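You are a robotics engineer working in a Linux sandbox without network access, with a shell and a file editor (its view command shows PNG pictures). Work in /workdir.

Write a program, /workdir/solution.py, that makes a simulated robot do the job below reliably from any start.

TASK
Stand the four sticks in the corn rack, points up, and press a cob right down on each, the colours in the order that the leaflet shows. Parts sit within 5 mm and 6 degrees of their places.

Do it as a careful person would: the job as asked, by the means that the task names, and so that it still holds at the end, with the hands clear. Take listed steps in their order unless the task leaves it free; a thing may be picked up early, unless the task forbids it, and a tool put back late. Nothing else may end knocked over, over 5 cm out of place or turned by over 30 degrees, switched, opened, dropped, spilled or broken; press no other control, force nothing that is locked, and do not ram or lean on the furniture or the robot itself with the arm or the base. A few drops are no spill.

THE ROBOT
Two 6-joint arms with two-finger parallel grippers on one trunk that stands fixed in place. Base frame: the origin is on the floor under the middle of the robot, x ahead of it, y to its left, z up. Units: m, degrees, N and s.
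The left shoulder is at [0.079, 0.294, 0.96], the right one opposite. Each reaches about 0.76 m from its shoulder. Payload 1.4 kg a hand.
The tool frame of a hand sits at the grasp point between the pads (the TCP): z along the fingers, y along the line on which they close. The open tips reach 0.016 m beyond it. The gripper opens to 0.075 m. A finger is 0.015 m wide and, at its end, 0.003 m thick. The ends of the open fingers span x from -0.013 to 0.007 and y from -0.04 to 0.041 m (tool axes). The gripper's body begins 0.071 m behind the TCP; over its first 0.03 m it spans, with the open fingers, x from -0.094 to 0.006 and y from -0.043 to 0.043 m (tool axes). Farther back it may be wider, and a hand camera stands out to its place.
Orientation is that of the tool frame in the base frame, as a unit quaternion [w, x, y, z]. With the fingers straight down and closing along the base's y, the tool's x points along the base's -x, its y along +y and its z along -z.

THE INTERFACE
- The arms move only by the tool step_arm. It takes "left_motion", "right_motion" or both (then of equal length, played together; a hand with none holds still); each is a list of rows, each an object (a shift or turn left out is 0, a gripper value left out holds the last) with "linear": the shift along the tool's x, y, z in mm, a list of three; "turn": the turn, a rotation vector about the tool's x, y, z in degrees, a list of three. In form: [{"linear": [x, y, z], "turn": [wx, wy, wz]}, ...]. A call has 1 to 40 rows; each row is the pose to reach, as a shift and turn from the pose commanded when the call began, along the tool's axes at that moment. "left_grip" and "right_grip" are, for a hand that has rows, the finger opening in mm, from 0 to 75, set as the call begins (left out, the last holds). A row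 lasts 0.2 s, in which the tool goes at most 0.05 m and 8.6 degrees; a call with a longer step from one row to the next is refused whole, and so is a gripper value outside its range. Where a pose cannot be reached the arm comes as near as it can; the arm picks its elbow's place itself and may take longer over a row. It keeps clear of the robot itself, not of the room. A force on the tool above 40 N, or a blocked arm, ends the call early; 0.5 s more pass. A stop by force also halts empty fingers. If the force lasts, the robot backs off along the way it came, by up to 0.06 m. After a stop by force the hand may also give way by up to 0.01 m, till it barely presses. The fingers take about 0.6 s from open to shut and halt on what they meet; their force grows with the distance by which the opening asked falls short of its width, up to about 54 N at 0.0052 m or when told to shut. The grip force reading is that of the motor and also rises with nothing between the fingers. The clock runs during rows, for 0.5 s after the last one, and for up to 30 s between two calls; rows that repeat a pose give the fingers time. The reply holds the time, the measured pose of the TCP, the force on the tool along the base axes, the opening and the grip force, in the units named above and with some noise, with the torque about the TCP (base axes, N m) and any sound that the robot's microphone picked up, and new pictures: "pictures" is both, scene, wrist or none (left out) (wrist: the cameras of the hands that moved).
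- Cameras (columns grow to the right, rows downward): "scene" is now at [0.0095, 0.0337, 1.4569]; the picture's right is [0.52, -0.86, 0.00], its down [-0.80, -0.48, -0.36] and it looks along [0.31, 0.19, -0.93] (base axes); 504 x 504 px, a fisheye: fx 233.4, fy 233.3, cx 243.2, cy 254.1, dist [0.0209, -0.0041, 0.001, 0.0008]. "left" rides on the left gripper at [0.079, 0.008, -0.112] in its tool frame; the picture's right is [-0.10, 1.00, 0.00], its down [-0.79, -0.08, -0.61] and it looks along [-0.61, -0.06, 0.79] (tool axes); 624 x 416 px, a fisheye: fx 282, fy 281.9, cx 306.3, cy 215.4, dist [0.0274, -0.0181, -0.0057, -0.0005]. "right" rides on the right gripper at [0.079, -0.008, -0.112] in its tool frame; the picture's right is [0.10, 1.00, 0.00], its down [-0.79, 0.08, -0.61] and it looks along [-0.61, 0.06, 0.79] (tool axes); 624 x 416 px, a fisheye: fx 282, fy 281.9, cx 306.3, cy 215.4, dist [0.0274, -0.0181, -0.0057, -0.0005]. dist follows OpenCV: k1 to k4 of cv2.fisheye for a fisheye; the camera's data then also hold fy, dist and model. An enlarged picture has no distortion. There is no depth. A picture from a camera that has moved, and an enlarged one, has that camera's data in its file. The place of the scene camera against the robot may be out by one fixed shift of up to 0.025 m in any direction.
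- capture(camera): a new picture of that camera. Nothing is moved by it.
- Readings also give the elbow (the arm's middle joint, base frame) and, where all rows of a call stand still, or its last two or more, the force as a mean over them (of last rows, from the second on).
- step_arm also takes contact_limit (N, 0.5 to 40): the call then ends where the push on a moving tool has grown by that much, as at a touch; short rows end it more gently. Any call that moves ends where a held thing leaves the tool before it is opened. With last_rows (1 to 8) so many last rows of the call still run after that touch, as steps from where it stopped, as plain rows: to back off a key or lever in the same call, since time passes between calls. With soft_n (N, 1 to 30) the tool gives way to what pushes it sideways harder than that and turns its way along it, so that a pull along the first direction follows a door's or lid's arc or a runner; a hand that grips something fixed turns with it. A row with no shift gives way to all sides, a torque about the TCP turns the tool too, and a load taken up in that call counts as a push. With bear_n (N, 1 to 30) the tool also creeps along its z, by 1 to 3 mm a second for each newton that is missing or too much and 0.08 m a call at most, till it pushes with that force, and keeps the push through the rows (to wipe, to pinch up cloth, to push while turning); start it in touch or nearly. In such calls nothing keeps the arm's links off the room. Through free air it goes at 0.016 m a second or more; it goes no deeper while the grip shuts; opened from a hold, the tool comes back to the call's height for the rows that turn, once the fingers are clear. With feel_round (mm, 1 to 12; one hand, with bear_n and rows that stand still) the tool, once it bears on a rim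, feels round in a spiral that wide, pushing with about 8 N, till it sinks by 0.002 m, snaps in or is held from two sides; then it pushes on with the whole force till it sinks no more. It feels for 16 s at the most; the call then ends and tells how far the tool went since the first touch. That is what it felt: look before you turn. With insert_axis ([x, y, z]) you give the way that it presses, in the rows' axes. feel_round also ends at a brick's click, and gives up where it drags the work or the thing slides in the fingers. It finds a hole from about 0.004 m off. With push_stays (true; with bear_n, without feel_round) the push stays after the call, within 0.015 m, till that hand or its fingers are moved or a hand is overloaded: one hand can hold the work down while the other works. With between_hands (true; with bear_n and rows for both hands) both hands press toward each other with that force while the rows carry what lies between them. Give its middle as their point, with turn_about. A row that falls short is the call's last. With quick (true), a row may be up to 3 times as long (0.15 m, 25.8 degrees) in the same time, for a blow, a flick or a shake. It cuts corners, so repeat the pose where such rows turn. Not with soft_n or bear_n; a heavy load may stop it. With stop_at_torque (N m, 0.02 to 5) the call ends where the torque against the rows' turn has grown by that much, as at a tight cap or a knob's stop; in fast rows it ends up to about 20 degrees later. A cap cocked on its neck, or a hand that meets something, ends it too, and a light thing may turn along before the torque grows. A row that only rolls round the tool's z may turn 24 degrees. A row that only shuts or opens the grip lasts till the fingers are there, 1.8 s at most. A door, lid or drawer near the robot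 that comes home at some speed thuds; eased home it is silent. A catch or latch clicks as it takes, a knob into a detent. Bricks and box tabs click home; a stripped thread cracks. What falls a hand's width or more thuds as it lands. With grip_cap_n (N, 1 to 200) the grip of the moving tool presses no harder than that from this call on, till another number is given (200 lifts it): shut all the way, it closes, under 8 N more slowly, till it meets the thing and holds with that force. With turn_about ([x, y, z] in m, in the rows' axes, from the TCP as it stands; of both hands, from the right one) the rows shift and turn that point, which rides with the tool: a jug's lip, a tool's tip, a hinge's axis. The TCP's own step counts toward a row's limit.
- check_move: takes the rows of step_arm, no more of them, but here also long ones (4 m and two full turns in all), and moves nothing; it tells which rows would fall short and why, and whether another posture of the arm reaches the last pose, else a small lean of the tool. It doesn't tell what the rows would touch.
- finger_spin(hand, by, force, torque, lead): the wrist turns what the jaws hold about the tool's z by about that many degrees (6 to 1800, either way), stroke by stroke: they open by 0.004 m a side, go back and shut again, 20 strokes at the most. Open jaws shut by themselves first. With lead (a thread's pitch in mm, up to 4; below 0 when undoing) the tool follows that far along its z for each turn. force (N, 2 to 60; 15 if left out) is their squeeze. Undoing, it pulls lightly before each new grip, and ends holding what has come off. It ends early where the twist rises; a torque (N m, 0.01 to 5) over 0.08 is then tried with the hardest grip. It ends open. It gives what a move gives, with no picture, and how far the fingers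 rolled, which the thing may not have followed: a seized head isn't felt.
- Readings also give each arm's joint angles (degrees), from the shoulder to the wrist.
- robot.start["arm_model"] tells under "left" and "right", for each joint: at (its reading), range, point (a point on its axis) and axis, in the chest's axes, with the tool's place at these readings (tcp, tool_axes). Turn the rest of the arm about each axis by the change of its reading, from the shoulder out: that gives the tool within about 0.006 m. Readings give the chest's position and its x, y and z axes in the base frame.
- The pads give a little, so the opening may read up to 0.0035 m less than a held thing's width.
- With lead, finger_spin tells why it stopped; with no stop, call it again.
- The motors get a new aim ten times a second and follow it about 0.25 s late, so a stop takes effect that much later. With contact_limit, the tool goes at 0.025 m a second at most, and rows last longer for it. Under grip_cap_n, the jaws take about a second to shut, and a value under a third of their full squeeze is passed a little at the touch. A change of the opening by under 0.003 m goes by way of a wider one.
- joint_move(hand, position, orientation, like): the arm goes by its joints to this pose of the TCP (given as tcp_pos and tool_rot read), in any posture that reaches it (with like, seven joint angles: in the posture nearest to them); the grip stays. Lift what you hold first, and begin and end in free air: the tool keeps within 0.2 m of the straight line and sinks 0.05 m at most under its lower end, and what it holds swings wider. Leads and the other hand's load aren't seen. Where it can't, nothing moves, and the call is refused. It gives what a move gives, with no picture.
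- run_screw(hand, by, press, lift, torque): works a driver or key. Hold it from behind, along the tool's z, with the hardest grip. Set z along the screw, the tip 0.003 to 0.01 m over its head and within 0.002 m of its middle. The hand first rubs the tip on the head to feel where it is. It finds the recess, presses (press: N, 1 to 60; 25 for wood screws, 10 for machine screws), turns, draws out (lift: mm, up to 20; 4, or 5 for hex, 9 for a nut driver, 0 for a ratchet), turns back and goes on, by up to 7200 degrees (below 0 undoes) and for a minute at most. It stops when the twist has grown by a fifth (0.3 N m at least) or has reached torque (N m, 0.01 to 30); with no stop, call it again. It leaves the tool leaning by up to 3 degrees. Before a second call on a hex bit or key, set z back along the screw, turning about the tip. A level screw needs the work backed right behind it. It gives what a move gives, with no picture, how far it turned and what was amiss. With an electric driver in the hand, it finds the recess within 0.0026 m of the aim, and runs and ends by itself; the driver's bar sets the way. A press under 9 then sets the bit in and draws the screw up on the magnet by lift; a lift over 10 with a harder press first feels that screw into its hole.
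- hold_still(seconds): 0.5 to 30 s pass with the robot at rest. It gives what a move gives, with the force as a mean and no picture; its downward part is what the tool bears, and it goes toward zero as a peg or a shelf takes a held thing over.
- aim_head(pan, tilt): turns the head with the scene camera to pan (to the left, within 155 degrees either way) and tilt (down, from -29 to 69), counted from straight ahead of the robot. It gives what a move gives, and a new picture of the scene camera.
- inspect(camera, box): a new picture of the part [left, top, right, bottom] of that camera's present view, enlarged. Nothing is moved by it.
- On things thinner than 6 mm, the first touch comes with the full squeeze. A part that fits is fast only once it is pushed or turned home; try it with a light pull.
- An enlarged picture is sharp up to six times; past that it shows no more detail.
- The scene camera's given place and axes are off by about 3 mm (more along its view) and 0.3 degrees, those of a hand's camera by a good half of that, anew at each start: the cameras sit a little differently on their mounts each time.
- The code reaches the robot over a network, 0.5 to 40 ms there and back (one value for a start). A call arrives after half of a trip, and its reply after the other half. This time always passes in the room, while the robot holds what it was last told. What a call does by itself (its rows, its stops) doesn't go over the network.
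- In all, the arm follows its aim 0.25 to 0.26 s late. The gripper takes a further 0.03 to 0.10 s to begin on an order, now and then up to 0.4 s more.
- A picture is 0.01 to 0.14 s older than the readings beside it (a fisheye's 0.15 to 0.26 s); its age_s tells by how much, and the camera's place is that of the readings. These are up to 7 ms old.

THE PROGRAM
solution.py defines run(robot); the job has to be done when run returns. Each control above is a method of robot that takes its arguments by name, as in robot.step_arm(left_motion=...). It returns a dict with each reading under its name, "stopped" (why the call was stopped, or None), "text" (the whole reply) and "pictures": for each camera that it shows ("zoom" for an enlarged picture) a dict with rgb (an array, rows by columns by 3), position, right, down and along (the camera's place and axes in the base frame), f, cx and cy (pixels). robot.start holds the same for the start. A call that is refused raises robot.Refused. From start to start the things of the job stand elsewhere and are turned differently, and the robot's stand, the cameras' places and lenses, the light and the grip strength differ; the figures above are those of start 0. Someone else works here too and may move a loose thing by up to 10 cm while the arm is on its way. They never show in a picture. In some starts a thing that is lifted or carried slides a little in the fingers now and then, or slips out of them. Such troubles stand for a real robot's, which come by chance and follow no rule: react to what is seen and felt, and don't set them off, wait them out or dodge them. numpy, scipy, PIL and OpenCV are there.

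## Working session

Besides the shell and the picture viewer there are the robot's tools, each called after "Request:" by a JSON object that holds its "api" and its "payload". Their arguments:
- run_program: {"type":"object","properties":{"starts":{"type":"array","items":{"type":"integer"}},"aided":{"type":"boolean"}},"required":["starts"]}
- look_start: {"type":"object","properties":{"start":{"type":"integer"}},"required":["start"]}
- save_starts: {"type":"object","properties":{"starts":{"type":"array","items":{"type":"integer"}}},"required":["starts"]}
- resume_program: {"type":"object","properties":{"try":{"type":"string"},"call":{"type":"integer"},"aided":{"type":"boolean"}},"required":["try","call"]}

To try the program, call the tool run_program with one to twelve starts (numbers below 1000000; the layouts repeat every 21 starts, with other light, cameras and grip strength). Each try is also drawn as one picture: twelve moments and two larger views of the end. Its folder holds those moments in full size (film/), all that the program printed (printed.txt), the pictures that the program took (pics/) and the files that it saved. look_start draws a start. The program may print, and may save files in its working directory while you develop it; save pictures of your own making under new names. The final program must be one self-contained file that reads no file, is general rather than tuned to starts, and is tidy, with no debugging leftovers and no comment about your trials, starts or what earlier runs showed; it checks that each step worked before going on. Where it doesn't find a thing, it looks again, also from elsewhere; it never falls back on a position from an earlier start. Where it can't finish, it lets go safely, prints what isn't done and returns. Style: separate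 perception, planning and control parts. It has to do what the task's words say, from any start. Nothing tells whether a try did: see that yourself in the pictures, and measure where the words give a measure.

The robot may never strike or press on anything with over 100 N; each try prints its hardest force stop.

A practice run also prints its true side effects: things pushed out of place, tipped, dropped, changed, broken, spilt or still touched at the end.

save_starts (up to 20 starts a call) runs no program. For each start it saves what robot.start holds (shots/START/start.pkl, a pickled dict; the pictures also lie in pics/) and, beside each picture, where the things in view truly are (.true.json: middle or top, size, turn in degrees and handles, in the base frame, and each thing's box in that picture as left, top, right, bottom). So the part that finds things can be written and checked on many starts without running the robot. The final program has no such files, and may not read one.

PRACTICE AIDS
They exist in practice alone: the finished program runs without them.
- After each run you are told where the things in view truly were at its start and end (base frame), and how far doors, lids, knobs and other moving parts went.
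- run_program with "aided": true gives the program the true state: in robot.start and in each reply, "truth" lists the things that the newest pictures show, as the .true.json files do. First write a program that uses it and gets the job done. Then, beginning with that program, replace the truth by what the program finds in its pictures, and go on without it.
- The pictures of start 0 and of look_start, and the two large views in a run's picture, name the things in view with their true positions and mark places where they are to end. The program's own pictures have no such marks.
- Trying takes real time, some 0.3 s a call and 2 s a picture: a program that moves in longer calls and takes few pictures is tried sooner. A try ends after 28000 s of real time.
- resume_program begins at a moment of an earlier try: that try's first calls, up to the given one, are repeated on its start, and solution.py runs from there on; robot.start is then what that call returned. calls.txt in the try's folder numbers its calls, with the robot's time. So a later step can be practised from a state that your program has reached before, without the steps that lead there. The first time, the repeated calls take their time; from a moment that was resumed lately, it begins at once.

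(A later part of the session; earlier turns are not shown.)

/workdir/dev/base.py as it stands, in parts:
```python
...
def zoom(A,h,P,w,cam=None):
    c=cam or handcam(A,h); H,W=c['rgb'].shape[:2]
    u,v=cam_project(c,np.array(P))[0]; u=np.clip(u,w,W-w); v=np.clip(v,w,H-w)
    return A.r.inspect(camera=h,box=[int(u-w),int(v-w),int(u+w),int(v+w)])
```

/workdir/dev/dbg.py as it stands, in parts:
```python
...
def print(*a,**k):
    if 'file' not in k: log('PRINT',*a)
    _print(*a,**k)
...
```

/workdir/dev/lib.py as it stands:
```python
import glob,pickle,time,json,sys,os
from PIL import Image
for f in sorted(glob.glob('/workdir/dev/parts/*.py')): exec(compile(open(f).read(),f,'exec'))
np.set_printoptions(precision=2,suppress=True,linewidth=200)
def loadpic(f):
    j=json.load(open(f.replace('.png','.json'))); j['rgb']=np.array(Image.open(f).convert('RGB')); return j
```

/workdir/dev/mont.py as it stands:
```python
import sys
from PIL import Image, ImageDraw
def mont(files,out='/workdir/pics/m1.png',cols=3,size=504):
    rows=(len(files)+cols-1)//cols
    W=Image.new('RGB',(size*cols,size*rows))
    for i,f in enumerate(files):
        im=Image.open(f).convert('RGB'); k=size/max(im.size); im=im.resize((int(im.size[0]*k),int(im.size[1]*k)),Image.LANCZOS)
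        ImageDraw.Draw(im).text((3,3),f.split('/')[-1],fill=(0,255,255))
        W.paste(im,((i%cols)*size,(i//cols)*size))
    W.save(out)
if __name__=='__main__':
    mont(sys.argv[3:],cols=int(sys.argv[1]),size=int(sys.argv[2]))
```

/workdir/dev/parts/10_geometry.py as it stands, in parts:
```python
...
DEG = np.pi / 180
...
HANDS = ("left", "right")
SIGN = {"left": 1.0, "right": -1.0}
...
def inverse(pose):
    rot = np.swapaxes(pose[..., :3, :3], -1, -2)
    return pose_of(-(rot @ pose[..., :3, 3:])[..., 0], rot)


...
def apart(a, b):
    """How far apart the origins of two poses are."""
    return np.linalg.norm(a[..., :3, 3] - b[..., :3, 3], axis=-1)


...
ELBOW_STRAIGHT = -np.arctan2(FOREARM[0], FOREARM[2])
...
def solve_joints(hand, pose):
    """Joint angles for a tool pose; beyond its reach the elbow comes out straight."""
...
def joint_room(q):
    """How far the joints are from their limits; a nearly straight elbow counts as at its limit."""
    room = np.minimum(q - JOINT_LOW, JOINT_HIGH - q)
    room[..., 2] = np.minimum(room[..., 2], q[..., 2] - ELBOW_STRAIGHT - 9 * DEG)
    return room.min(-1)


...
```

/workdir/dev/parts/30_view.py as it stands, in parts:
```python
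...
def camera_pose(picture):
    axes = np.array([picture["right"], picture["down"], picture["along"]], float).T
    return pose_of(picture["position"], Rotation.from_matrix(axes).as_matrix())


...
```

```bash
cd /workdir/dev; cat parts/50_room.py
```

```text
# ======================================================================================
# Planning: free space and paths
# ======================================================================================

WIDE_OPEN = 0.075
PAD_MIDDLE, PAD_RADIUS = np.array([-0.005, 0.0, -0.003]), 0.018

# Balls (x, y, z, radius) that cover the links, each in its own frame.
LINK_BALLS = [np.array(balls) for balls in (
    [[0, 0, 0.11, 0.045], [0, 0, 0.19, 0.045], [0, 0, 0.264, 0.052]],
    [[x, 0, 0.06, 0.04] for x in (0.06, 0.12, 0.18, 0.245)],
    [[0.037, 0, 0, 0.04], [0.074, 0, 0, 0.042]])]
PALM_BALLS = np.array([[x, y, -0.093, 0.03] for x in (-0.068, -0.02) for y in (-0.022, 0.022)]
                      + [[-0.044, 0, -0.13, 0.04], [0.015, 0, -0.125, 0.022], [0.05, 0, -0.125, 0.02],
                         [0.088, 0, -0.122, 0.022]])
FINGER_BALLS = np.array([[x, y, z, radius] for xs, y, z, radius in (
    ((-0.01, -0.04, -0.068), 0.014, -0.06, 0.017), ((-0.008, -0.03, -0.052), 0.012, -0.042, 0.015),
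    ((-0.005, -0.031), 0.007, -0.023, 0.012), ((-0.002, -0.02), 0.003, -0.006, 0.009),
    ((-0.004,), 0.001, 0.008, 0.009)) for x in xs])
HAND_START = sum(len(balls) for balls in LINK_BALLS)
FINGERS_START = HAND_START + len(PALM_BALLS)
LOAD_START = FINGERS_START + 2 * len(FINGER_BALLS)
TRUNK = ((pose_of([-0.05, 0, 0.45]), np.array([0.17, 0.36, 0.48])),
         (pose_of([-0.03, 0, 1.2]), np.array([0.11, 0.09, 0.35])))


@dataclass
class Load:
    """A part in a hand, with its pose in the tool's frame."""
    part: Part
    seat: np.ndarray

    def touches_pads(self):
        return distance_to_part(PAD_MIDDLE, replace(self.part, pose=self.seat)) < PAD_RADIUS


def hand_balls(opening):
    finger = FINGER_BALLS + [0, opening / 2, 0, 0]
    return np.concatenate([PALM_BALLS, finger, finger * [1, -1, 1, 1]])


def carried(pose, balls):
    return apply(pose, balls[:, :3]), balls[:, 3]


def arm_balls(hand, q, opening, load=None):
    """Middles and radii of the balls that cover an arm and what it holds."""
    frames = link_frames(hand, q)
    tool = hand_balls(opening)
    if load:
        shape = load.part.shape
        heights = np.linspace(shape.radius, shape.length - shape.radius / 2, 7)
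        tool = np.r_[tool, np.c_[apply(load.seat, np.outer(heights, Z)), shape.radius_at(heights) + 0.001]]
    middles, radii = zip(*map(carried, frames[:3] + frames[-1:], LINK_BALLS + [tool]))
    return np.concatenate(middles, -2), np.concatenate(radii)


def gaps_between(a, b):
    """Gap from each ball of one set to the nearest ball of another."""
    return (np.linalg.norm(a[0][..., :, None, :] - b[0][..., None, :, :], axis=-1) - b[1]).min(-1) - a[1]


def distance_to_box(points, pose, half):
    beyond = np.abs((points - pose[:3, 3]) @ pose[:3, :3]) - half
    return np.linalg.norm(np.maximum(beyond, 0), axis=-1) + np.minimum(beyond.max(-1), 0)


def distance_to_part(points, part):
    shape = part.shape
    height = np.clip((points - part.pose[:3, 3]) @ part.axis, shape.radius / 2, shape.length - shape.radius / 2)
    return np.linalg.norm(points - part.at(height), axis=-1) - shape.radius_at(height)


def hidden_by_balls(eye, points, middles, radii):
    """Which points have one of the balls between them and the eye."""
    away = np.linalg.norm(middles - eye, axis=1) > radii + 0.025
    rays, offsets = points - eye, middles[away] - eye
    share = np.clip(offsets @ rays.T / np.sum(rays ** 2, 1), 0, 1)
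    return (np.linalg.norm(share[..., None] * rays - offsets[:, None], axis=-1) < 0.9 * radii[away, None]).any(0)


@dataclass
class Room:
    """What an arm has to keep clear of."""
    table: float = TABLE_HEIGHT_GUESS
    sides: tuple = (-0.4, 0.5)      # the arms stay between these values of y
    boxes: tuple = ()
    parts: tuple = ()
    other_arm: tuple = None
    give: float = 0.0               # the fingers may nudge lying parts aside by so much

    def gaps(self, hand, q, opening, load=None, reaching=False):
        """Gap between each ball of the arm and the nearest obstacle; reaching fingers may touch the table."""
        middles, radii = arm_balls(hand, q, opening, load)
        distance = middles[..., 2] - self.table - CLUTTER_HEIGHT
        if reaching:
            distance[..., FINGERS_START:] += CLUTTER_HEIGHT + 0.012
        distance = np.minimum(distance, np.minimum(middles[..., 1] - self.sides[0], self.sides[1] - middles[..., 1]))
        for box in self.boxes:
            distance = np.minimum(distance, distance_to_box(middles, *box))
        give = self.give * (np.arange(len(radii)) >= FINGERS_START)
        for part in self.parts:
            distance = np.minimum(distance, distance_to_part(middles, part) + give * part.lies)
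        gaps = distance - radii
        gaps[..., :3] = np.maximum(gaps[..., :3], 0.03)     # the upper arm can hardly get out of the way
        if self.other_arm is not None:
            gaps = np.minimum(gaps, gaps_between((middles, radii), self.other_arm))
        far = (middles[..., HAND_START:, :], radii[HAND_START:])
        own = [distance_to_box(far[0], *box) - far[1] for box in TRUNK]
        own.append(gaps_between(far, (middles[..., :5, :], radii[:5])))
        gaps[..., HAND_START:] = np.minimum(gaps[..., HAND_START:], np.min(own, 0))
        return gaps

    def hides(self, eye, points):
        """Which points lie in or behind the rack or one of the room's cobs."""
        line = points[:, None] + np.linspace(0, 0.6, 16)[:, None] * (eye - points[:, None])
        depths = [distance_to_box(line, *box) for box in self.boxes[:1]]
        depths += [distance_to_part(line, part) for part in self.parts if part.shape is COB]
        return np.any([(depth < 0.001).any(1) for depth in depths] + [np.zeros(len(points), bool)], 0)

    def clearance(self, hand, q, opening, load=None):
        return self.gaps(hand, q, opening, load).min(-1)


def plan_path(room, hand, start, goal, opening, load=None, margin=0.025):
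    """Joint waypoints from start to goal that keep clear of the room, or None."""
    random = np.random.default_rng(0)

    def passable(ends, vias):
        """Whether the way from one end to each via is free; near the end it may be as tight as the end."""
        fractions = np.linspace(0, 1, 15)[:, None]
        q = ends + fractions * (vias[:, None] - ends)
        gaps = room.gaps(hand, q, opening, load)
        gone = np.linalg.norm(forward(hand, q)[..., :3, 3] - forward(hand, ends)[:3, 3], axis=-1)
        wanted = np.minimum(margin, room.gaps(hand, ends, opening, load) - 0.002 + 0.1 * gone[..., None])
        return (gaps >= wanted).all((1, 2))

    def cost(a, b):
        return np.linalg.norm((a - b) * [1, 1, 0.8, 0.5, 0.4, 0.3], axis=-1)

    middle = (start + goal) / 2
    if passable(start, middle[None])[0] and passable(goal, middle[None])[0]:
        return [goal]
    leaving, arriving = [], []
    ends = forward(hand, np.array([start, goal]))
    for spread in (0.15, 0.3, 0.5, 0.8):
        vias = start + random.uniform(0, 1, (400, 1)) * (goal - start) + random.normal(0, spread, (400, 6))
        back, up = random.uniform(0, 0.3 * spread + 0.05, (2, 20, 1, 1))
        vias = np.r_[vias, solve_joints(hand, shifted(ends, up * Z - back * ends[:, :3, 2])).reshape(-1, 6)]
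        vias = vias[joint_room(vias) > 3 * DEG]
        vias = vias[room.clearance(hand, vias, opening, load) > margin]
        if not len(vias):
            continue
        out, back = passable(start, vias), passable(goal, vias)
        if (out & back).any():
            vias = vias[out & back]
            return [vias[np.argmin(cost(start, vias) + cost(vias, goal))], goal]
        leaving += list(vias[out])
        arriving += list(vias[back])
    if arriving:
        arriving = np.array(arriving)
        for first in sorted(leaving, key=lambda q: cost(start, q))[:25]:
            seconds = arriving[passable(first, arriving)]
            if len(seconds):
                return [first, seconds[np.argmin(cost(first, seconds) + cost(seconds, goal))], goal]
    return None


CAMERA_SEAT = {hand: np.array([0.079, 0.008 * SIGN[hand], -0.112]) for hand in HANDS}
CAMERA_TILT = 37.7 * DEG        # between the tool's z and the hand camera's axis


def viewpoint(hand, target, distance, azimuth, elevation, ahead=17 * DEG, roll=0.0):
    """Tool pose whose camera sees the target from there, by the given angle ahead of its axis."""
    sight = tool_axes(azimuth, elevation, roll)
    rot = sight @ turn(1, CAMERA_TILT - ahead)
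    return pose_of(target - sight[..., 2] * np.asarray(distance)[..., None] - rot @ CAMERA_SEAT[hand], rot)


def unlike(postures, count=4):
    """The first few postures, leaving out those that are much like an earlier one."""
    kept = []
    for q in postures:
        if len(kept) < count and all(np.abs(q - other).max() > 15 * DEG for other in kept):
            kept.append(q)
    return kept


def survey_postures(room, hand, rack, count):
    """Postures, as unlike each other as can be, from which a hand's camera sees the whole rack."""
    random = np.random.default_rng(1)
    n = 3000
    target = apply(rack, RACK_HEIGHT * Z)
    ahead = target - ARM_ROOT[hand]
    distance = random.uniform(0.24, 0.5, n)
    poses = viewpoint(hand, target + random.normal(0, [0.04, 0.04, 0], (n, 3)), distance,
                      np.arctan2(ahead[1], ahead[0]) + random.uniform(-45, 45, n) * DEG,
                      random.uniform(28, 70, n) * DEG, roll=random.uniform(-50, 50, n) * DEG)
    q = solve_joints(hand, poses)
    seen = apply(inverse(poses), apply(rack, RACK_CORNERS)) - CAMERA_SEAT[hand]
    rise = np.arctan2(seen[..., 0], seen[..., 2]) + CAMERA_TILT
    good = ((joint_room(q) > 6 * DEG) & (room.clearance(hand, q, WIDE_OPEN) > 0.05)
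            & (rise.min(1) > -3 * DEG) & (rise.max(1) < 36 * DEG)
            & (angle_between(seen, turn(1, -CAMERA_TILT) @ Z).max(1) < 44 * DEG))
    if not good.any():
        return []
    q, distance, rise = q[good], distance[good], rise[good]
    chosen = [np.argmin(np.abs(rise - 18 * DEG).max(1) + np.abs(distance - 0.42) + 0.2 * np.abs(q[:, 4:]).sum(1))]
    while len(chosen) < min(count, len(q)):
        chosen.append(np.linalg.norm(q[:, None] - q[chosen], axis=-1).min(1).argmax())
    tour, left = [chosen[0]], chosen[1:]
    while left:
        tour.append(min(left, key=lambda k: np.abs(q[k] - q[tour[-1]]).max()))
        left.remove(tour[-1])
    return q[tour]


def overhead_postures(room, hand, spot):
    """Postures from which a hand's camera looks down on a spot of the table; the steepest first."""
    distance, elevation, aside = combinations((0.3, 0.36, 0.42), np.arange(80, 34, -5) * DEG, (0, -0.4, 0.4))
    azimuth = np.arctan2(*(spot - ARM_ROOT[hand])[1::-1]) + aside
    q = solve_joints(hand, viewpoint(hand, spot, distance, azimuth, elevation))
    q = q[np.argsort(np.abs(aside) - elevation)]
    return unlike(q[(joint_room(q) > 5 * DEG) & (room.clearance(hand, q, WIDE_OPEN) > 0.04)])


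def watch_postures(room, hand, vital, wanted, eyes):
    """Postures from which a hand's camera sees the vital points, and most of the wanted ones, from a new side."""
    random = np.random.default_rng(4)
    n = 6000
    target = vital.mean(0)
    azimuth, distance = random.uniform(-120, 120, n) * DEG, random.uniform(0.18, 0.55, n)
    elevation, roll = random.uniform(11, 45, n) * DEG, random.normal(0, 8, n) * DEG
    poses = viewpoint(hand, target, distance, azimuth, elevation, random.uniform(12, 26, n) * DEG, roll)
    q = solve_joints(hand, poses)
    novelty = np.min([np.abs(np.sin(azimuth - np.arctan2(*(target - eye)[1::-1]))) for eye in eyes], 0)
    merit = novelty - 1.2 * distance - 0.5 * elevation - 0.3 * np.abs(roll)
    chosen = np.flatnonzero(joint_room(q) > 5 * DEG)
    chosen = chosen[room.clearance(hand, q[chosen], WIDE_OPEN) > 0.035]
    points = np.r_[vital, wanted]
    ranking = {}
    for k in chosen[np.argsort(-merit[chosen])]:
        eye = apply(poses[k], CAMERA_SEAT[hand])
        lines = eye + np.linspace(0, 1.4, 90)[:, None, None] * (vital - eye)
        if any((distance_to_part(lines if part.shape is STICK else lines[:64], part) < 0.01).any()
               for part in room.parts):
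            continue
        hidden = (hidden_by_balls(eye, points, room.other_arm[0], room.other_arm[1] + 0.004)
                  | hidden_by_balls(eye, points, *carried(poses[k], hand_balls(WIDE_OPEN))) | room.hides(eye, points))
        if not hidden[:len(vital)].any():
            ranking[k] = merit[k] - 0.5 * hidden.mean()
        if len(ranking) >= 60:
            break
    return unlike(q[sorted(ranking, key=ranking.get, reverse=True)])


def plan_retreat(room, hand, pose, opening, load=None, distance=0.07):
    """Tool pose to draw back to in a straight line, with the fingers sliding along what lies between them."""
    ways = turn(1, np.arange(-90, 91, 10) * DEG) @ -Z @ pose[:3, :3].T
    ways = np.r_[ways, [Z]] if load else ways
    steps = np.linspace(0, distance, 8)[:, None, None] * ways
    q = solve_joints(hand, shifted(pose, steps))
    gaps = room.gaps(hand, q, opening, load)
    scraping = np.minimum(gaps - np.minimum(gaps[0], 0.015), 0).min((0, 2))
    merit = (np.minimum(gaps[-1].min(-1), 0.04) + 3 * scraping + 0.3 * np.minimum(joint_room(q[1:]).min(0), 3 * DEG)
             + (0.03 if load else 0.005) * ways[:, 2])
    return shifted(pose, steps[-1, merit.argmax()])


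PARK = {"left": solve_joints("left", pose_of([0.24, 0.42, 1.0], tool_axes(25 * DEG, 85 * DEG))),
        "right": solve_joints("right", pose_of([0.24, -0.3, 1.0], tool_axes(0.0, 85 * DEG)))}
```

```bash
cd /workdir/dev; cat parts/55_grips.py
```

```text
# ======================================================================================
# Planning: grips and hand-overs
# ======================================================================================

@dataclass(frozen=True)
class Handling:
    """How a kind of part is taken and set in."""
    opening: float          # of the fingers, before they take it...
    narrow_opening: float   # ... where another part lies close by...
    least_opening: float    # ... and once they have landed on something
    pick_depth: float       # how far the tool point goes past the axis of a lying part
    pick_heights: tuple     # distances from the foot at which it may be picked up...
    hold_heights: tuple     # ... or taken in the air
    passing_cost: float     # how much better a hold must be to be worth a hand-over


HANDLING = {
    STICK: Handling(0.026, 0.017, 0.013, -0.007, (0.047, 0.056, 0.065, 0.074, 0.081),
                    (0.018, 0.033, 0.048, 0.063, 0.078, 0.088, 0.098, 0.108), 0.5),
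    COB: Handling(0.064, 0.052, 0.05, 0.0, (0.045, 0.06, 0.075, 0.09), (0.03, 0.045, 0.06, 0.075, 0.09, 0.102), 0.9)}
STAND_OFF = 0.06            # a hand comes to a part in a straight line from this far
LONGEST_NUDGE = 0.03        # of a loose part that lies in the fingers' way
HOVER = 0.06                # a part is first brought this high over its place


def grip_pose(height, lean, spin=0.0, depth=0.0, flip=0.0):
    """Tool pose in a part's frame; with a positive lean the fingers point toward the foot."""
    height, lean, spin, flip = np.broadcast_arrays(height, lean, spin, flip)
    rot = tool_axes(spin, lean, flip)
    return pose_of(np.multiply.outer(height, Z) + depth * rot[..., 2], rot)


def spun(angle):
    return pose_of(np.zeros(3), turn(2, angle))


def backed(pose, distance):
    return pose @ pose_of(-distance * Z)


def comfort(room, hand, poses, opening):
    """How well an arm takes these poses: 1 with room to spare, below 0 if it cannot."""
    q = solve_joints(hand, poses)
    score = np.minimum(np.minimum(joint_room(q) / (10 * DEG), (q[..., 2] - ELBOW_STRAIGHT) / (40 * DEG)), 1)
    reached = score > 0
    if reached.any():
        gaps = room.gaps(hand, q[reached], opening, reaching=True)
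        score[reached] = np.min([score[reached], (gaps[:, :FINGERS_START].min(-1) - 0.004) / 0.016,
                                 gaps[:, FINGERS_START:].min(-1) / 0.008], 0)
    return score


def best_placing(room, hand, grips, shape, goal):
    """For each grip on a part, the best tool pose to bring the part to its goal, with a score."""
    poses = goal @ spun(np.arange(0, 360, 6) * DEG) @ grips[:, None]
    opening = HANDLING[shape].opening
    score = np.minimum(comfort(room, hand, poses, opening), comfort(room, hand, shifted(poses, HOVER * Z), opening))
    ranking = score - 0.3 * np.abs(solve_joints(hand, poses)[..., 4])
    best = np.arange(len(grips)), ranking.argmax(1)
    return poses[best], score[best]


def standard_grips(shape):
    """The grips with which a part is taken in the air or where it stands."""
    heights, leans = combinations(HANDLING[shape].hold_heights, np.array([-32, -16, 0, 8, 16, 22, 28, 36]) * DEG)
    grips = grip_pose(heights, leans)
    palm = carried(grips, PALM_BALLS)
    return grips[(distance_to_part(palm[0], Part(shape, np.eye(4))) - palm[1]).min(1) > 0.004]


def plan_hold(room, part):
    """The hand and the tool pose that best hold a part where it stands, with a score."""
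    grips, options = standard_grips(part.shape), []
    for hand in HANDS:
        tools, scores = best_placing(room, hand, grips, part.shape, part.pose)
        best = np.argmax(scores - 2 * np.abs(grips[:, 2, 3] - 0.07))
        options.append((hand, tools[best], scores[best]))
    return max(options, key=lambda option: option[2])


def hand_gaps(shape, giving, taking):
    """Least gap between two hands at these poses while one of them lets go and the other takes hold."""
    shut, opened = hand_balls(2 * shape.radius), hand_balls(HANDLING[shape].opening)
    return np.minimum(gaps_between(carried(giving, shut), carried(taking, opened)).min(-1),
                      gaps_between(carried(giving, opened), carried(taking, shut)).min(-1))


class Route:
    """Rates the ways from a grip on a part to its goal: directly, or by one or two hand-overs."""

    def __init__(self, room, shape, goal, setbacks):
        self.room, self.shape, self.goal = room, shape, goal
        self.setbacks = setbacks        # how often each hand has failed at this goal
        self.grips = standard_grips(shape)
        self.merits = {hand: self.direct(hand, self.grips) for hand in HANDS}
        passing = self.passing(self.grips)
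        self.merits = {hand: np.maximum(self.merits[hand], (passing + self.merits[OTHER[hand]]).max(1))
                       for hand in HANDS}

    def direct(self, hand, grips):
        """Merit of setting the part in with each of these grips; the hand's camera had better see below its foot."""
        _, score = best_placing(self.room, hand, grips, self.shape, self.goal)
        below = apply(inverse(grips), -0.016 * Z) - CAMERA_SEAT[hand]
        blind = np.clip(np.arctan2(below[:, 0], below[:, 2]) / (4 * DEG) - 0.6, 0, 1)
        merit = score - 0.06 / np.maximum(score, 0.05) - 6 * np.abs(grips[:, 2, 3] - 0.08) - 0.25 * blind
        return np.where(score > 0, merit - 0.4 * self.setbacks[hand], -np.inf)

    def passing(self, grips):
        """Merit, below 0, of passing the part from each of these grips to each of the standard ones."""
        facing = spun(110 * DEG - np.arctan2(grips[:, 1, 2], grips[:, 0, 2])) @ grips
        gaps = np.array([hand_gaps(self.shape, grip, self.grips) for grip in facing])
        off_middle = np.abs(self.grips[:, 2, 3] - self.shape.length / 2)
        merit = 25 * np.minimum(gaps - 0.016, 0) - 2 * off_middle - HANDLING[self.shape].passing_cost
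        return np.where(gaps > 0.007, merit, -np.inf)

    def onward(self, hand, grips):
        """Merit of each standard grip of the other hand as the next one after each of these."""
        return self.passing(grips) + self.merits[OTHER[hand]]

    def prospect(self, hand, grips):
        """Merit of each of these grips, allowing for its coming out a little otherwise than planned."""
        merits = []
        for error in (0, -1, 1):
            taken = shifted(grips, 0.005 * error * Z) @ pose_of(np.zeros(3), turn(1, 5 * DEG * error))
            merits.append(np.maximum(self.direct(hand, taken), self.onward(hand, taken).max(1)))
        return np.mean(np.maximum(merits, merits[0] - 3), 0)


@dataclass
class Pick:
    """How to pick a part up."""
    hand: str
    grip: np.ndarray        # the tool's pose in the part's frame
    opening: float


def plan_pick(room, part, route, whim):
    """The pick that serves best for a lying part, or None; a whim varies the choice."""
    random = np.random.default_rng(int(100 * whim))
    handling = HANDLING[part.shape]
    heights, leans, flips = combinations(handling.pick_heights, np.arange(-48, 37, 6) * DEG, (0, np.pi))
    spins = np.array([0, -10, 10, -20, 20]) * DEG
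    grips = grip_pose(heights[:, None], leans[:, None], spins, handling.pick_depth, flips[:, None])
    tools, best = part.pose @ grips, (-np.inf, None)
    for hand in HANDS:
        q = solve_joints(hand, tools)
        score = np.minimum(comfort(replace(room, give=LONGEST_NUDGE), hand, tools, handling.opening),
                           comfort(room, hand, backed(tools, STAND_OFF), handling.opening))
        gaps = np.minimum(room.gaps(hand, q, handling.opening, reaching=True)[..., FINGERS_START:].min(-1), 0.004)
        strain = 0.5 * np.abs(leans[:, None]) + 2 * np.abs(spins) + 0.2 * np.abs(q[..., 5]) - 60 * gaps
        score = np.where(score > 0, score - strain, -np.inf)
        usable = np.flatnonzero(score.max(1) > -np.inf)
        if not len(usable):
            continue
        options = usable, score[usable].argmax(1)
        merit = score[options] + route.prospect(hand, grips[options])
        merit += whim * (random.random(len(merit)) + random.random())
        if merit.max() > best[0]:
            opening = np.clip(handling.opening + 2 * gaps[options], handling.narrow_opening, handling.opening)
            best = (merit.max(), Pick(hand, grips[options][merit.argmax()], opening[merit.argmax()]))
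    return best[1]


def above_table(tool, opening, table):
    """The tool pose, drawn back so far that the fingers no more than touch the table."""
    middles, radii = carried(tool, hand_balls(opening))
    return backed(tool, max(table - 0.003 - (middles[:, 2] - radii).min(), 0) / -tool[2, 2])


def plan_lay_down(room, hand, load, origin):
    """Tool pose that holds a part lying low over a free spot, best of all over the one it came from."""
    shape = load.part.shape
    x, y, yaw = combinations(np.arange(0.4, 0.61, 0.05), np.arange(-0.3, 0.31, 0.05), np.arange(0, 360, 30) * DEG)
    middles = np.r_[[origin.middle] * 2, np.c_[x, y, x]]
    middles[:, 2] = room.table + max(shape.radius + 0.008, 0.028)
    axes = np.r_[[origin.axis, -origin.axis], heading(yaw)] * [1, 1, 0]
    parts = np.array([part_pose(middle - shape.length / 2 * axis, axis) for middle, axis in zip(middles, axes)])
    tools = parts[:, None] @ spun(np.arange(0, 360, 15) * DEG) @ inverse(load.seat)
    tools = tools[range(len(tools)), tools[..., 2, 2].argmin(1)]
    opening = HANDLING[shape].opening
    merit = np.min([comfort(room, hand, tools, opening), comfort(room, hand, shifted(tools, HOVER * Z), opening),
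                    room.gaps(hand, solve_joints(hand, tools), opening, load, True)[:, LOAD_START:].min(1) / 0.01], 0)
    if merit.max() <= 0:
        raise Trouble(f"there is no place to lay the {load.part} down")
    distance = np.linalg.norm(middles - origin.middle, axis=1)
    return tools[np.where(merit > 0, merit + (np.arange(len(merit)) < 2) - distance, -np.inf).argmax()]


def meetings(room, giver, load, grip, place):
    """Joints of the giver, and the taker's grip spun to suit, for hand-overs near a place; the best first."""
    taker, shape = OTHER[giver], load.part.shape
    opening = HANDLING[shape].opening
    grips = spun(np.arange(0, 360, 5) * DEG) @ grip
    gaps = hand_gaps(shape, inverse(load.seat), grips)
    waiting = gaps_between(carried(backed(grips, STAND_OFF), hand_balls(WIDE_OPEN)),
                           carried(inverse(load.seat), hand_balls(2 * shape.radius))).min(-1)
    usable = np.flatnonzero((gaps > 0.006) & (waiting > 0.012))
    if not len(usable):
        return
    random = np.random.default_rng(2)
    n = 20000
    which = random.choice(usable, n)
    rot = tool_axes(-SIGN[giver] * random.uniform(-10, 100, n) * DEG, random.uniform(-20, 90, n) * DEG,
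                    random.uniform(-100, 100, n) * DEG)
    give = pose_of(place + random.normal(0, [0.04, 0.04, 0.03], (n, 3)), rot)
    take = give @ load.seat @ grips[which]
    q_give, q_take = solve_joints(giver, give), solve_joints(taker, take)
    q_wait = solve_joints(taker, backed(take, STAND_OFF))
    spare = np.min([joint_room(q) for q in (q_give, q_take, q_wait, solve_joints(giver, backed(give, STAND_OFF)))], 0)
    merit = (np.minimum(gaps[which], 0.018) / 0.018 + 10 * np.minimum(waiting[which], 0.04)
             + np.minimum(spare, 25 * DEG) - 3 * np.linalg.norm(give[:, :3, 3] - place, axis=1) - 3 * give[:, 2, 3]
             - 0.15 * (np.abs(q_give[:, 4:]).sum(1) + np.abs(q_take[:, 4:]).sum(1))
             - 0.3 * np.abs(np.sum(give[:, :3, 1] * take[:, :3, 1], 1)))
    chosen = np.flatnonzero(spare > 10 * DEG)
    chosen = chosen[np.argsort(-merit[chosen])][:600]
    links = arm_balls(giver, q_give[chosen], opening)[0][:, :HAND_START]
    clear = [room.clearance(giver, q_give[chosen], opening, load), room.clearance(taker, q_take[chosen], opening)]
    clear += [gaps_between((links, 0.05), arm_balls(taker, q[chosen], opening)).min(-1) for q in (q_take, q_wait)]
    for k in chosen[np.min(clear, 0) > 0.025][:3]:
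        yield q_give[k], grips[which[k]]


def plan_hand_over(room, giver, load, route, place):
    """Joints of the giver and the grip for the taker, which can get there from where it is parked."""
    taker = OTHER[giver]
    merits = route.onward(giver, inverse(load.seat)[None])[0]
    for k in np.argsort(-merits)[:min(8, np.isfinite(merits).sum())]:
        for q, grip in meetings(room, giver, load, route.grips[k], place):
            waiting = solve_joints(taker, backed(forward(giver, q) @ load.seat @ grip, STAND_OFF))
            shared = replace(room, other_arm=arm_balls(giver, q, 2 * load.part.shape.radius, load))
            if plan_path(shared, taker, PARK[taker], waiting, WIDE_OPEN):
                return q, grip
    raise Trouble(f"no way to pass the {load.part} to the {taker} hand")


# ======================================================================================
# Planning: drawing the rack nearer
# ======================================================================================

EASY_REACH = 0.715          # a hole that is no farther from an arm's root is always within its reach
RACK_LEEWAY = (0.085, 24 * DEG)     # how far the rack may be shifted and turned from where it stood
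RACK_GYRATION = 0.125       # mean distance from the rack's middle at which the table's friction acts


def stretches(rack):
    """How far each hole is from the nearer arm."""
    holes = apply(rack, RACK_HOLES)
    return np.min([np.linalg.norm((holes - ARM_ROOT[hand])[..., :2], axis=-1) for hand in HANDS], 0)


def towed(rack, number, shifts, steps=10):
    """Where the rack slides to when a stick in one of its holes is moved by each of these shifts."""
    lever = RACK_HOLES[number][0]
    for _ in range(steps):
        step = (shifts[:, None] @ rack[..., :3, :3])[:, 0] / steps
        spin = lever * step[:, 1] / (RACK_GYRATION ** 2 + lever ** 2)
        rack = rack @ pose_of(step - np.outer(spin * lever, Y), turn(2, spin))
    return rack


def plan_tow(room, rack, home, handles, needed):
    """One of the handle holes, and the shift of a stick in it, that puts the rack in a better place; or None.

    The best place is the one nearest to its home at which the needed holes are within easy reach.
    """
    x, y = combinations(*[np.arange(-0.12, 0.121, 0.005)] * 2)
    shifts = np.c_[x, y, np.zeros_like(x)]
    rim = np.linspace(RACK_CORNERS[4:], np.roll(RACK_CORNERS[4:], 1, 0), 12).reshape(-1, 3) + 0.02 * Z

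    def gaps(racks):
        points = apply(racks, rim)
        distances = [distance_to_part(points, part) for part in room.parts if part.lies]
        return np.min(distances + [distance_to_box(points, *box) for box in room.boxes[1:]], 0).min(-1)

    def drawback(racks):
        return np.maximum(stretches(racks)[..., needed].max(-1), EASY_REACH) + 0.1 * apart(home, racks)

    best = (drawback(rack) - 0.002, None)
    for number in handles:
        racks = towed(rack, number, shifts)
        turned = np.abs(difference(home, racks)[:, 5])
        allowed = ((apart(home, racks) < RACK_LEEWAY[0]) & (turned < RACK_LEEWAY[1])
                   & (gaps(racks) >= min(gaps(rack), 0.02)))
        cost = np.where(allowed, drawback(racks), np.inf) + 0.01 * np.linalg.norm(shifts, axis=1)
        cost += 0.02 * (stretches(rack)[number] - stretches(rack).min()) + 0.003 * turned
        if cost.min() < best[0]:
            best = (cost.min(), (number, shifts[cost.argmin()]))
    return best[1]
```

```bash
cd /workdir/dev; sed -n 1,125p parts/70_scout.py; cat ../runs/053_start1020/pics/996_zoom.json
```

```text
# ======================================================================================
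# Control: looking round and moving about
# ======================================================================================

TABLE_AREA = np.array([[0.35, 0.45, TABLE_HEIGHT_GUESS], [0.9, -0.4, TABLE_HEIGHT_GUESS]])
RACK_SPACE = np.r_[RACK_CORNERS, RACK_HOLES + (COB.seat + COB.length) * Z]
SEARCH_SPOTS = np.array([(x, y, TABLE_HEIGHT_GUESS) for x in (0.42, 0.7) for y in (0.3, 0.0, -0.3)])
SEARCH_RADIUS = 0.215
LYING_HEIGHT = {STICK: 0.015, COB: 0.024}       # of the axis over the table, roughly
HEAD_TURNS = np.array([[0, 48], [15, 42], [-15, 54]]) * DEG
SURVEY_LOOKS = 7


def square(middle, radius):
    return middle + radius * heading(np.arange(4) * np.pi / 2)


class Site:
    """What is known of the table, and the robot's ways of finding it out and of getting about."""

    def __init__(self, body):
        self.body = body
        self.sides = (-0.42, 0.6)
        self.leaflet, self.order = None, None
        self.lying = []
        self.missed = []        # the points at which a hand did not get what seemed to lie there
        self.placed = {}        # the parts that stand in the rack, by shape and number of the hole

    @property
    def calibration(self):
        return self.body.calibration

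    @property
    def rack(self):
        return self.calibration.rack()

    def hole(self, number):
        return apply(self.rack, RACK_HOLES[number])

    def wanted(self, shape, number):
        """The part that belongs at a hole, as it should stand."""
        colour = "wood" if shape is STICK else self.order[number]
        return Part(shape, part_pose(self.hole(number) + shape.seat * Z, Z), colour)

    def empty_holes(self):
        return [number for number in HOLE_NUMBERS if (STICK, number) not in self.placed]

    def room(self, hand=None, without=(), headroom=0.0):
        """The room as it is for one arm, or with no arm in it."""
        boxes = [(self.rack @ pose_of(RACK_HEIGHT / 2 * Z), np.r_[RACK_HALF, RACK_HEIGHT / 2])]
        if self.leaflet is not None:
            boxes.append((self.leaflet @ pose_of([0, LEAFLET_SIZE[1] / 2, -0.1]), np.r_[LEAFLET_SIZE / 2, 0.1] + 0.008))
        parts = [part for part in self.lying + list(self.placed.values()) if part not in without]
        return Room(self.rack[2, 3] + headroom, self.sides, boxes, parts, hand and self.body.balls(OTHER[hand]))

    def room_round(self, part):
        """The room for picking a part up; for one that lies on the rack, the rack's top is the table."""
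        room, top = self.room(without=[part]), self.hole(0)[2]
        return replace(room, table=top, boxes=room.boxes[1:]) if part.middle[2] > top else room

    def hidden(self, view, part, points):
        """Which points of a part the arms or other things hide from a view."""
        itself = [other for other in self.room().parts if np.linalg.norm(other.middle - part.middle) < 0.03]
        hidden = self.room(without=itself).hides(view.eye, points)
        for hand in HANDS:
            arm = arm_balls(hand, self.body.joints(hand), self.body.opening(hand))
            hidden |= hidden_by_balls(view.eye, points, *arm)
        return hidden

    # ---- moving about

    def check_move(self, hand, stopped):
        if self.body.load[hand] and not self.body.holds(hand):
            part, self.body.load[hand] = self.body.load[hand].part, None
            self.body.relax(hand)
            raise Trouble(f"the {part} has slipped out of the {hand} hand")
        if stopped:
            raise Trouble(f"the {hand} arm was stopped ({stopped})")

    def go_to_any(self, hand, postures, headroom=0.0):
        """Take an arm to the first of these postures that has a free path; returns whether one has."""
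        body, room = self.body, self.room(hand, headroom=headroom)
        for q in postures:
            if np.abs(body.joints(hand) - q).max() < 1.5 * DEG:
                return True
            for berth in (0.0, 0.03, 0.07):
                wary = replace(room, other_arm=(room.other_arm[0], room.other_arm[1] + berth))
                path = plan_path(wary, hand, body.joints(hand), q, body.opening(hand), body.load[hand])
                if path is None:
                    break
                if body.can_follow(hand, path):
                    self.check_move(hand, body.follow(hand, path))
                    return True
        return False

    def go(self, hand, q, headroom=0.0):
        if not self.go_to_any(hand, [q], headroom):
            raise Trouble(f"no free path for the {hand} arm")

    def glide(self, hand, pose, stride=0.02):
        self.check_move(hand, self.body.glide(hand, pose, stride))

    def draw_back(self, hand):
        """Take a hand a little way out of a tight spot; most of that way will do."""
        body = self.body
        goal = plan_retreat(self.room(hand), hand, body.pose(hand), body.opening(hand), body.load[hand])
        stopped = body.glide(hand, goal)
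        self.check_move(hand, apart(body.pose(hand), goal) > 0.035 and stopped)

    def park(self, *hands, headroom=0.0):
        """Take arms out of the way; one that is hemmed in goes last."""
        hands = sorted(hands, key=lambda hand: np.abs(self.body.joints(hand) - PARK[hand]).sum())
        for hand in [hand for hand in hands if not self.go_to_any(hand, [PARK[hand]], headroom)]:
            if not self.go_to_any(hand, [PARK[hand]]):
                self.draw_back(hand)
                self.go(hand, PARK[hand])

    # ---- the first survey

    def survey(self, head_turn):
        """Find the rack, the leaflet and the parts, and calibrate the robot on the rack."""
        self.body.calibration = Calibration()
        self.park(*HANDS, headroom=0.1)
        self.body.turn_head(*head_turn)
        overview = self.body.look("scene", TABLE_AREA, margin=0.0)
{"position": [0.0496, -0.0001, 1.4864], "right": [-0.0015, -1.0, 0.0], "down": [-0.7423, 0.0011, -0.67], "along": [0.67, -0.001, -0.7423], "f": 962.7, "cx": 241.5, "cy": 229.7, "age_s": 0.183}
```

```bash
cd /workdir/dev; cat > seq.py <<'E'
import sys, json, glob, numpy as np
sys.path.insert(0, '/workdir'); from solution import *
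np.set_printoptions(precision=0, suppress=True, linewidth=200)
def mount(h):
    s = SIGN[h]; return camera_pose(dict(position=[.079, .008*s, -.112], right=[-.1*s, 1, 0], down=[-.79, -.08*s, -.61], along=[-.61, -.06*s, .79]))
def seq(run):
    key = lambda f: int(f.split('/')[-1].split('_')[0])
    fs = sorted(glob.glob('/workdir/runs/%s/pics/*zoom.json' % run), key=key)
    calls = [l.split() for l in open('/workdir/runs/%s/calls.txt' % run) if 'inspect' in l]
    for f, c in zip(fs, calls):
        p = camera_pose(json.load(open(f)))
        if p[2, 3] > 1.4 and p[0, 3] < .1: yield key(f), int(c[0]), float(c[1]), 'scene', None, None; continue
        o = [(joint_room(solve_joints(h, p @ inverse(mount(h)))) - .3*abs(solve_joints(h, p @ inverse(mount(h)))[4]), h) for h in HANDS]
        h = max(o)[1]; t = p @ inverse(mount(h)); yield key(f), int(c[0]), float(c[1]), h, t, solve_joints(h, t)
if __name__ == '__main__':
    last = {}
    for k, c, t, h, T, q in seq(sys.argv[1]):
        if float(sys.argv[2]) < t < float(sys.argv[3]) and T is not None:
            if h not in last or apart(last[h], T) > 0.012:
                print(k, 'call', c, '%.0fs' % t, h[0], T[:3, 3] * 1000, 'pitch %.0f' % (np.arcsin(-T[2, 2]) / DEG), 'bend %.0f' % ((q[2] - ELBOW_STRAIGHT) / DEG), q / DEG); last[h] = T
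E
python3 seq.py 053_start1020 720 900; echo; python3 seq.py 053_start1020 1380 1500;  echo; python3 seq.py 053_start1034 480 720; echo;  python3 seq.py 053_start1034 900 1150
```

```text
805 call 755 746s r [516. -16. 833.] pitch 73 bend 27 [ 32.  63. -49.  59.  -6.  23.]
832 call 781 772s r [688.  -8. 986.] pitch -16 bend 67 [ 26.  57.  -9. -64.  -3.  -2.]
834 call 783 772s l [265. 425. 993.] pitch 80 bend 93 [32. -7. 17. 70. -3. 10.]
841 call 790 780s r [684.  -5. 972.] pitch -17 bend 68 [ 26.  59.  -8. -69.  -3.  -2.]
880 call 828 819s l [500. 121. 820.] pitch 84 bend 41 [-19.  58. -35.  62.  -3. -24.]
901 call 849 837s l [497. 119. 834.] pitch 84 bend 41 [-19.  56. -35.  64.  -3. -24.]
908 call 856 847s r [681. -75. 985.] pitch -7 bend 76 [ 25.  47.   0. -54. -22.   6.]
911 call 858 848s r [ 256. -304. 1000.] pitch 83 bend 97 [ -1. -14.  21.  75.  -0.  -1.]
916 call 863 852s r [685. -78. 977.] pitch -5 bend 75 [ 24.  48.  -1. -53. -21.   7.]
918 call 865 854s r [ 256. -304. 1000.] pitch 83 bend 97 [ -1. -14.  21.  75.  -0.  -1.]
923 call 870 860s r [687. -79. 974.] pitch -5 bend 75 [ 24.  49.  -1. -52. -21.   7.]
925 call 872 861s r [ 256. -304. 1000.] pitch 83 bend 97 [ -1. -14.  21.  75.  -0.  -1.]
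932 call 879 870s r [689. -82. 975.] pitch -4 bend 75 [ 24.  48.  -2. -51. -21.   7.]
934 call 881 871s r [ 256. -304.  999.] pitch 83 bend 98 [ -1. -14.  21.  75.  -0.  -1.]
939 call 886 875s r [688. -86. 968.] pitch -5 bend 75 [ 24.  49.  -1. -53. -21.   6.]
941 call 888 876s r [ 256. -304.  999.] pitch 83 bend 98 [ -1. -14.  21.  75.  -0.  -1.]
946 call 893 880s r [688. -83. 970.] pitch -3 bend 74 [ 24.  48.  -2. -49. -21.   9.]
948 call 895 881s r [ 256. -304.  999.] pitch 83 bend 98 [ -1. -14.  21.  75.  -0.  -1.]
953 call 900 884s r [689. -82. 969.] pitch -3 bend 74 [ 24.  48.  -2. -50. -21.   9.]
955 call 902 886s r [ 256. -304.  999.] pitch 83 bend 98 [ -1. -14.  21.  75.  -0.  -1.]
960 call 907 889s r [689. -82. 970.] pitch -3 bend 74 [ 24.  48.  -2. -49. -21.   9.]
962 call 909 890s r [ 256. -304.  999.] pitch 83 bend 98 [ -1. -14.  21.  75.  -0.  -1.]
968 call 914 894s r [689. -80. 969.] pitch -3 bend 74 [ 24.  48.  -2. -49. -21.   9.]
970 call 916 895s r [ 256. -304.  999.] pitch 83 bend 98 [ -1. -14.  21.  75.  -0.  -1.]
975 call 921 899s r [690. -81. 969.] pitch -3 bend 74 [ 24.  49.  -2. -50. -21.   9.]

1522 call 1460 1384s l [447. 109. 821.] pitch 44 bend 112 [-32.  23.  36. -11.  23. -30.]
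1539 call 1477 1399s l [489. 109. 856.] pitch 43 bend 100 [-29.  24.  24.  -2.  20. -27.]
1550 call 1488 1407s l [490. -18. 866.] pitch 19 bend 108 [-31.  34.  32. -47. -10. -26.]
1552 call 1490 1408s r [526. -81. 865.] pitch 30 bend 46 [  9.  60. -30.  44.  59.   9.]
1571 call 1509 1424s r [526. -16. 854.] pitch 28 bend 47 [ 16.  61. -29.  29.  58.  20.]
1573 call 1511 1425s l [471.  23. 923.] pitch 18 bend 116 [-27.  19.  39. -40. -14. -24.]
1587 call 1524 1442s r [695. -74. 974.] pitch 19 bend 52 [ 18.  48. -24.  -4.  10.  -5.]
1589 call 1526 1442s l [587.  40. 975.] pitch 30 bend 65 [-21.  34. -11.  11. -26.  24.]

525 call 481 489s r [ 406. -116.  815.] pitch 71 bend 95 [28. 28. 19. 26. -7. 25.]
540 call 496 503s r [ 424. -113.  839.] pitch 71 bend 88 [27. 29. 11. 32. -6. 24.]
550 call 505 513s r [471. -20. 884.] pitch 22 bend 115 [ 36.  23.  39. -40.  -5.  -4.]
552 call 507 514s l [496.  56. 932.] pitch 19 bend 83 [-12.  34.   7.   0. -61.  -6.]
565 call 520 525s l [503.  -4. 921.] pitch 17 bend 79 [-19.  40.   3.  -9. -57. -15.]
567 call 522 526s r [439. -29. 950.] pitch 21 bend 118 [ 38.   7.  42. -28.  -6.  -4.]
599 call 553 558s l [544. 254. 843.] pitch 56 bend 80 [-10.  35.   4.  20.  15.  -7.]
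619 call 572 575s l [578. 251. 871.] pitch 56 bend 65 [ -9.  40. -11.  30.  15.  -6.]
626 call 579 584s l [654. 265. 891.] pitch 31 bend 20 [-19.  74. -56.  55.  57. 105.]
628 call 581 585s r [ 239. -298.  999.] pitch 84 bend 99 [ -0. -16.  23.  77.   1.   2.]
662 call 614 624s l [656. 260. 879.] pitch 32 bend 15 [-20.  78. -61.  58.  57. 104.]
689 call 640 654s l [658. 259. 894.] pitch 32 bend 14 [-20.  77. -63.  59.  57. 104.]
703 call 653 668s l [657. 265. 879.] pitch 32 bend 17 [-19.  77. -60.  56.  57. 105.]

925 call 870 910s l [655. 262. 883.] pitch 29 bend 32 [-20.  70. -44.  43.  59. 109.]
927 call 872 912s r [ 244. -298.  997.] pitch 86 bend 98 [ -0. -13.  22.  77.   1.   2.]
1128 call 1068 1135s l [654. 262. 870.] pitch 29 bend 26 [-20.  75. -50.  48.  59. 107.]
```

```bash
cd /workdir; cat dev/ld.py; for d in runs/0[23]*; do s=${d##*start}; n=$(ls $d/state_* 2>/dev/null | wc -l); [ $n -gt 0 ] && echo -n "${d#runs/}:L$((s%21)):$n "; done; echo; ls runs/039_start306/state*; awk 'NR>=850 && NR<=885 {printf "%s %s %s; ", $1, $2, $4}' runs/053_start1020/calls.txt; echo; awk 'NR>=572 && NR<=600 {printf "%s %s %s; ", $1, $2, $4}' runs/053_start1034/calls.txt
```

```text
exec(open('/workdir/dev/lib.py').read())
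import types,copyreg
_s=open('/workdir/dev/dbg.py').read(); exec(_s[_s.index('def draw_pts'):_s.index('_Fit=Fit')])
def sheet(ims,cols,size=None,out='/workdir/pics/m1.png'):
    size=size or 1600//cols; rows=(len(ims)+cols-1)//cols; W=np.zeros((rows*size,cols*size,3),np.uint8)
    for i,im in enumerate(ims):
        k=size/max(im.shape[:2]); im=cv2.resize(im,None,fx=k,fy=k,interpolation=cv2.INTER_AREA); W[i//cols*size:i//cols*size+im.shape[0],i%cols*size:i%cols*size+im.shape[1]]=im[:size,:size]
    Image.fromarray(W).save(out)
_m=sys.modules['sol']=types.ModuleType('sol')
def _shape(n): return STICK if n=='stick' else COB
for _c in [c for c in list(globals().values()) if isinstance(c,type)]+[_shape]: setattr(_m,_c.__name__,_c)
def loadfit(run,n):
    views,guesses,anchors,arms,room=pickle.load(open(sorted(glob.glob('/workdir/runs/*%s/fit%03d.pkl'%(run,n)))[-1],'rb'))
    anchors={views[k] if isinstance(k,int) else k:v for k,v in (anchors or {}).items()}
    def hidden(view,part,pts):
        r=replace(room,parts=[p for p in room.parts if np.linalg.norm(p.middle-part.middle)>0.03])
        return np.any([r.hides(view.eye,pts)]+[hidden_by_balls(view.eye,pts,*arm_balls(h,*arms[h])) for h in HANDS],0)
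    return views,guesses,hidden,anchors
def loadstate(run,name): return pickle.load(open(sorted(glob.glob('/workdir/runs/*%s/state_%s*.pkl'%(run,name)))[-1],'rb'))[0]
def loadview(run,n,job):
    pic=loadpic(sorted(glob.glob('/workdir/runs/*%s/pics/%03d_zoom.png'%(run,n)))[-1])
    if pic['position'][2]>1.35: return job.body.place(View('scene',pic,None))
    return lambda hand: job.body.place(View(hand,pic,solve_joints(hand,camera_pose(pic)@inverse(job.body.mounts[hand]))))
def picof(run,call):
    d=sorted(glob.glob('/workdir/runs/*%s'%run))[-1]
    calls=[int(l.split()[0]) for l in open(d+'/calls.txt') if 'inspect' in l]
    pics=sorted(int(os.path.basename(f).split('_')[0]) for f in glob.glob(d+'/pics/*zoom.png'))
    assert len(calls)==len(pics),(len(calls),len(pics)); return pics[calls.index(call)]
020_start7:L7:3 021_start7:L7:1 022_start7:L7:1 023_start7:L7:8 024_start7:L7:1 025_start7:L7:1 026_start7:L7:1 027_start7:L7:1 028_start7:L7:1 029_start7:L7:10 030_start7:L7:2 033_start109:L4:15 033_start110:L5:10 033_start113:L8:10 033_start118:L13:8 033_start119:L14:8 033_start120:L15:9 033_start121:L16:10 033_start122:L17:8 033_start123:L18:15 033_start124:L19:8 033_start125:L20:9 033_start129:L3:8 034_start109:L4:9 034_start110:L5:10 034_start123:L18:10 034_start126:L0:8 034_start127:L1:8 034_start128:L2:8 034_start131:L5:10 034_start132:L6:8 034_start135:L9:8 034_start136:L10:8 034_start138:L12:8 038_start130:L4:12 038_start133:L7:15 038_start134:L8:16 038_start137:L11:15 038_start139:L13:12 038_start140:L14:12 038_start141:L15:9 038_start142:L16:14 038_start143:L17:18 038_start144:L18:18 038_start145:L19:19 038_start146:L20:19 039_start300:L6:9 039_start301:L7:8 039_start302:L8:8 039_start303:L9:8 039_start304:L10:8 039_start305:L11:8 039_start306:L12:8 039_start307:L13:8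 039_start308:L14:8 039_start309:L15:9 039_start310:L16:8 039_start311:L17:8 
runs/039_start306/state_cob0_581.pkl
runs/039_start306/state_cob1_648.pkl
runs/039_start306/state_cob2_725.pkl
runs/039_start306/state_cob3_799.pkl
runs/039_start306/state_stick0_94.pkl
runs/039_start306/state_stick1_234.pkl
runs/039_start306/state_stick2_332.pkl
runs/039_start306/state_stick3_458.pkl
850 838.5 check_move; 851 838.5 check_move; 852 844.2 step_arm; 853 845.1 step_arm; 854 845.7 inspect; 855 846.7 hold_still; 856 846.7 inspect; 857 847.8 hold_still; 858 847.8 inspect; 859 847.8 inspect; 860 848.5 check_move; 861 851.4 step_arm; 862 852.4 hold_still; 863 852.4 inspect; 864 853.5 hold_still; 865 853.5 inspect; 866 853.5 inspect; 867 856.0 check_move; 868 858.9 step_arm; 869 859.9 hold_still; 870 859.9 inspect; 871 860.9 hold_still; 872 860.9 inspect; 873 861.0 inspect; 874 863.2 check_move; 875 866.2 step_arm; 876 866.2 check_move; 877 869.1 step_arm; 878 870.1 hold_still; 879 870.1 inspect; 880 871.1 hold_still; 881 871.1 inspect; 882 871.2 inspect; 883 873.1 check_move; 884 874.0 step_arm; 885 875.0 hold_still; 
572 575.0 inspect; 573 576.3 check_move; 574 576.4 check_move; 575 581.3 step_arm; 576 582.3 step_arm; 577 582.6 inspect; 578 583.6 hold_still; 579 583.7 inspect; 580 584.7 hold_still; 581 584.8 inspect; 582 585.0 check_move; 583 587.8 step_arm; 584 587.8 check_move; 585 590.8 step_arm; 586 590.8 check_move; 587 593.8 step_arm; 588 593.8 check_move; 589 596.8 step_arm; 590 597.8 hold_still; 591 597.8 inspect; 592 598.9 hold_still; 593 599.0 inspect; 594 599.2 check_move; 595 602.2 step_arm; 596 602.2 check_move; 597 605.2 step_arm; 598 605.2 check_move; 599 608.2 step_arm; 600 609.2 hold_still; 
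```

```bash
cd /workdir/runs; python3 ../dev/mont.py 4 380 053_start1020/pics/{946,948,950}_zoom.png 053_start1034/pics/{599,619,662}_zoom.png $(ls 053_start1034/pics/66[3-6]_zoom.png) 2>&1 | tail -1; ls 053_start1020/pics/94[6-9]*png 053_start1020/pics/95[0-2]*png
```

```text
FileNotFoundError: [Errno 2] No such file or directory: '053_start1020/pics/950_zoom.png'
053_start1020/pics/946_zoom.png
053_start1020/pics/948_zoom.png
053_start1020/pics/949_zoom.pngls: cannot access '053_start1020/pics/95[0-2]*png': No such file or directory
```

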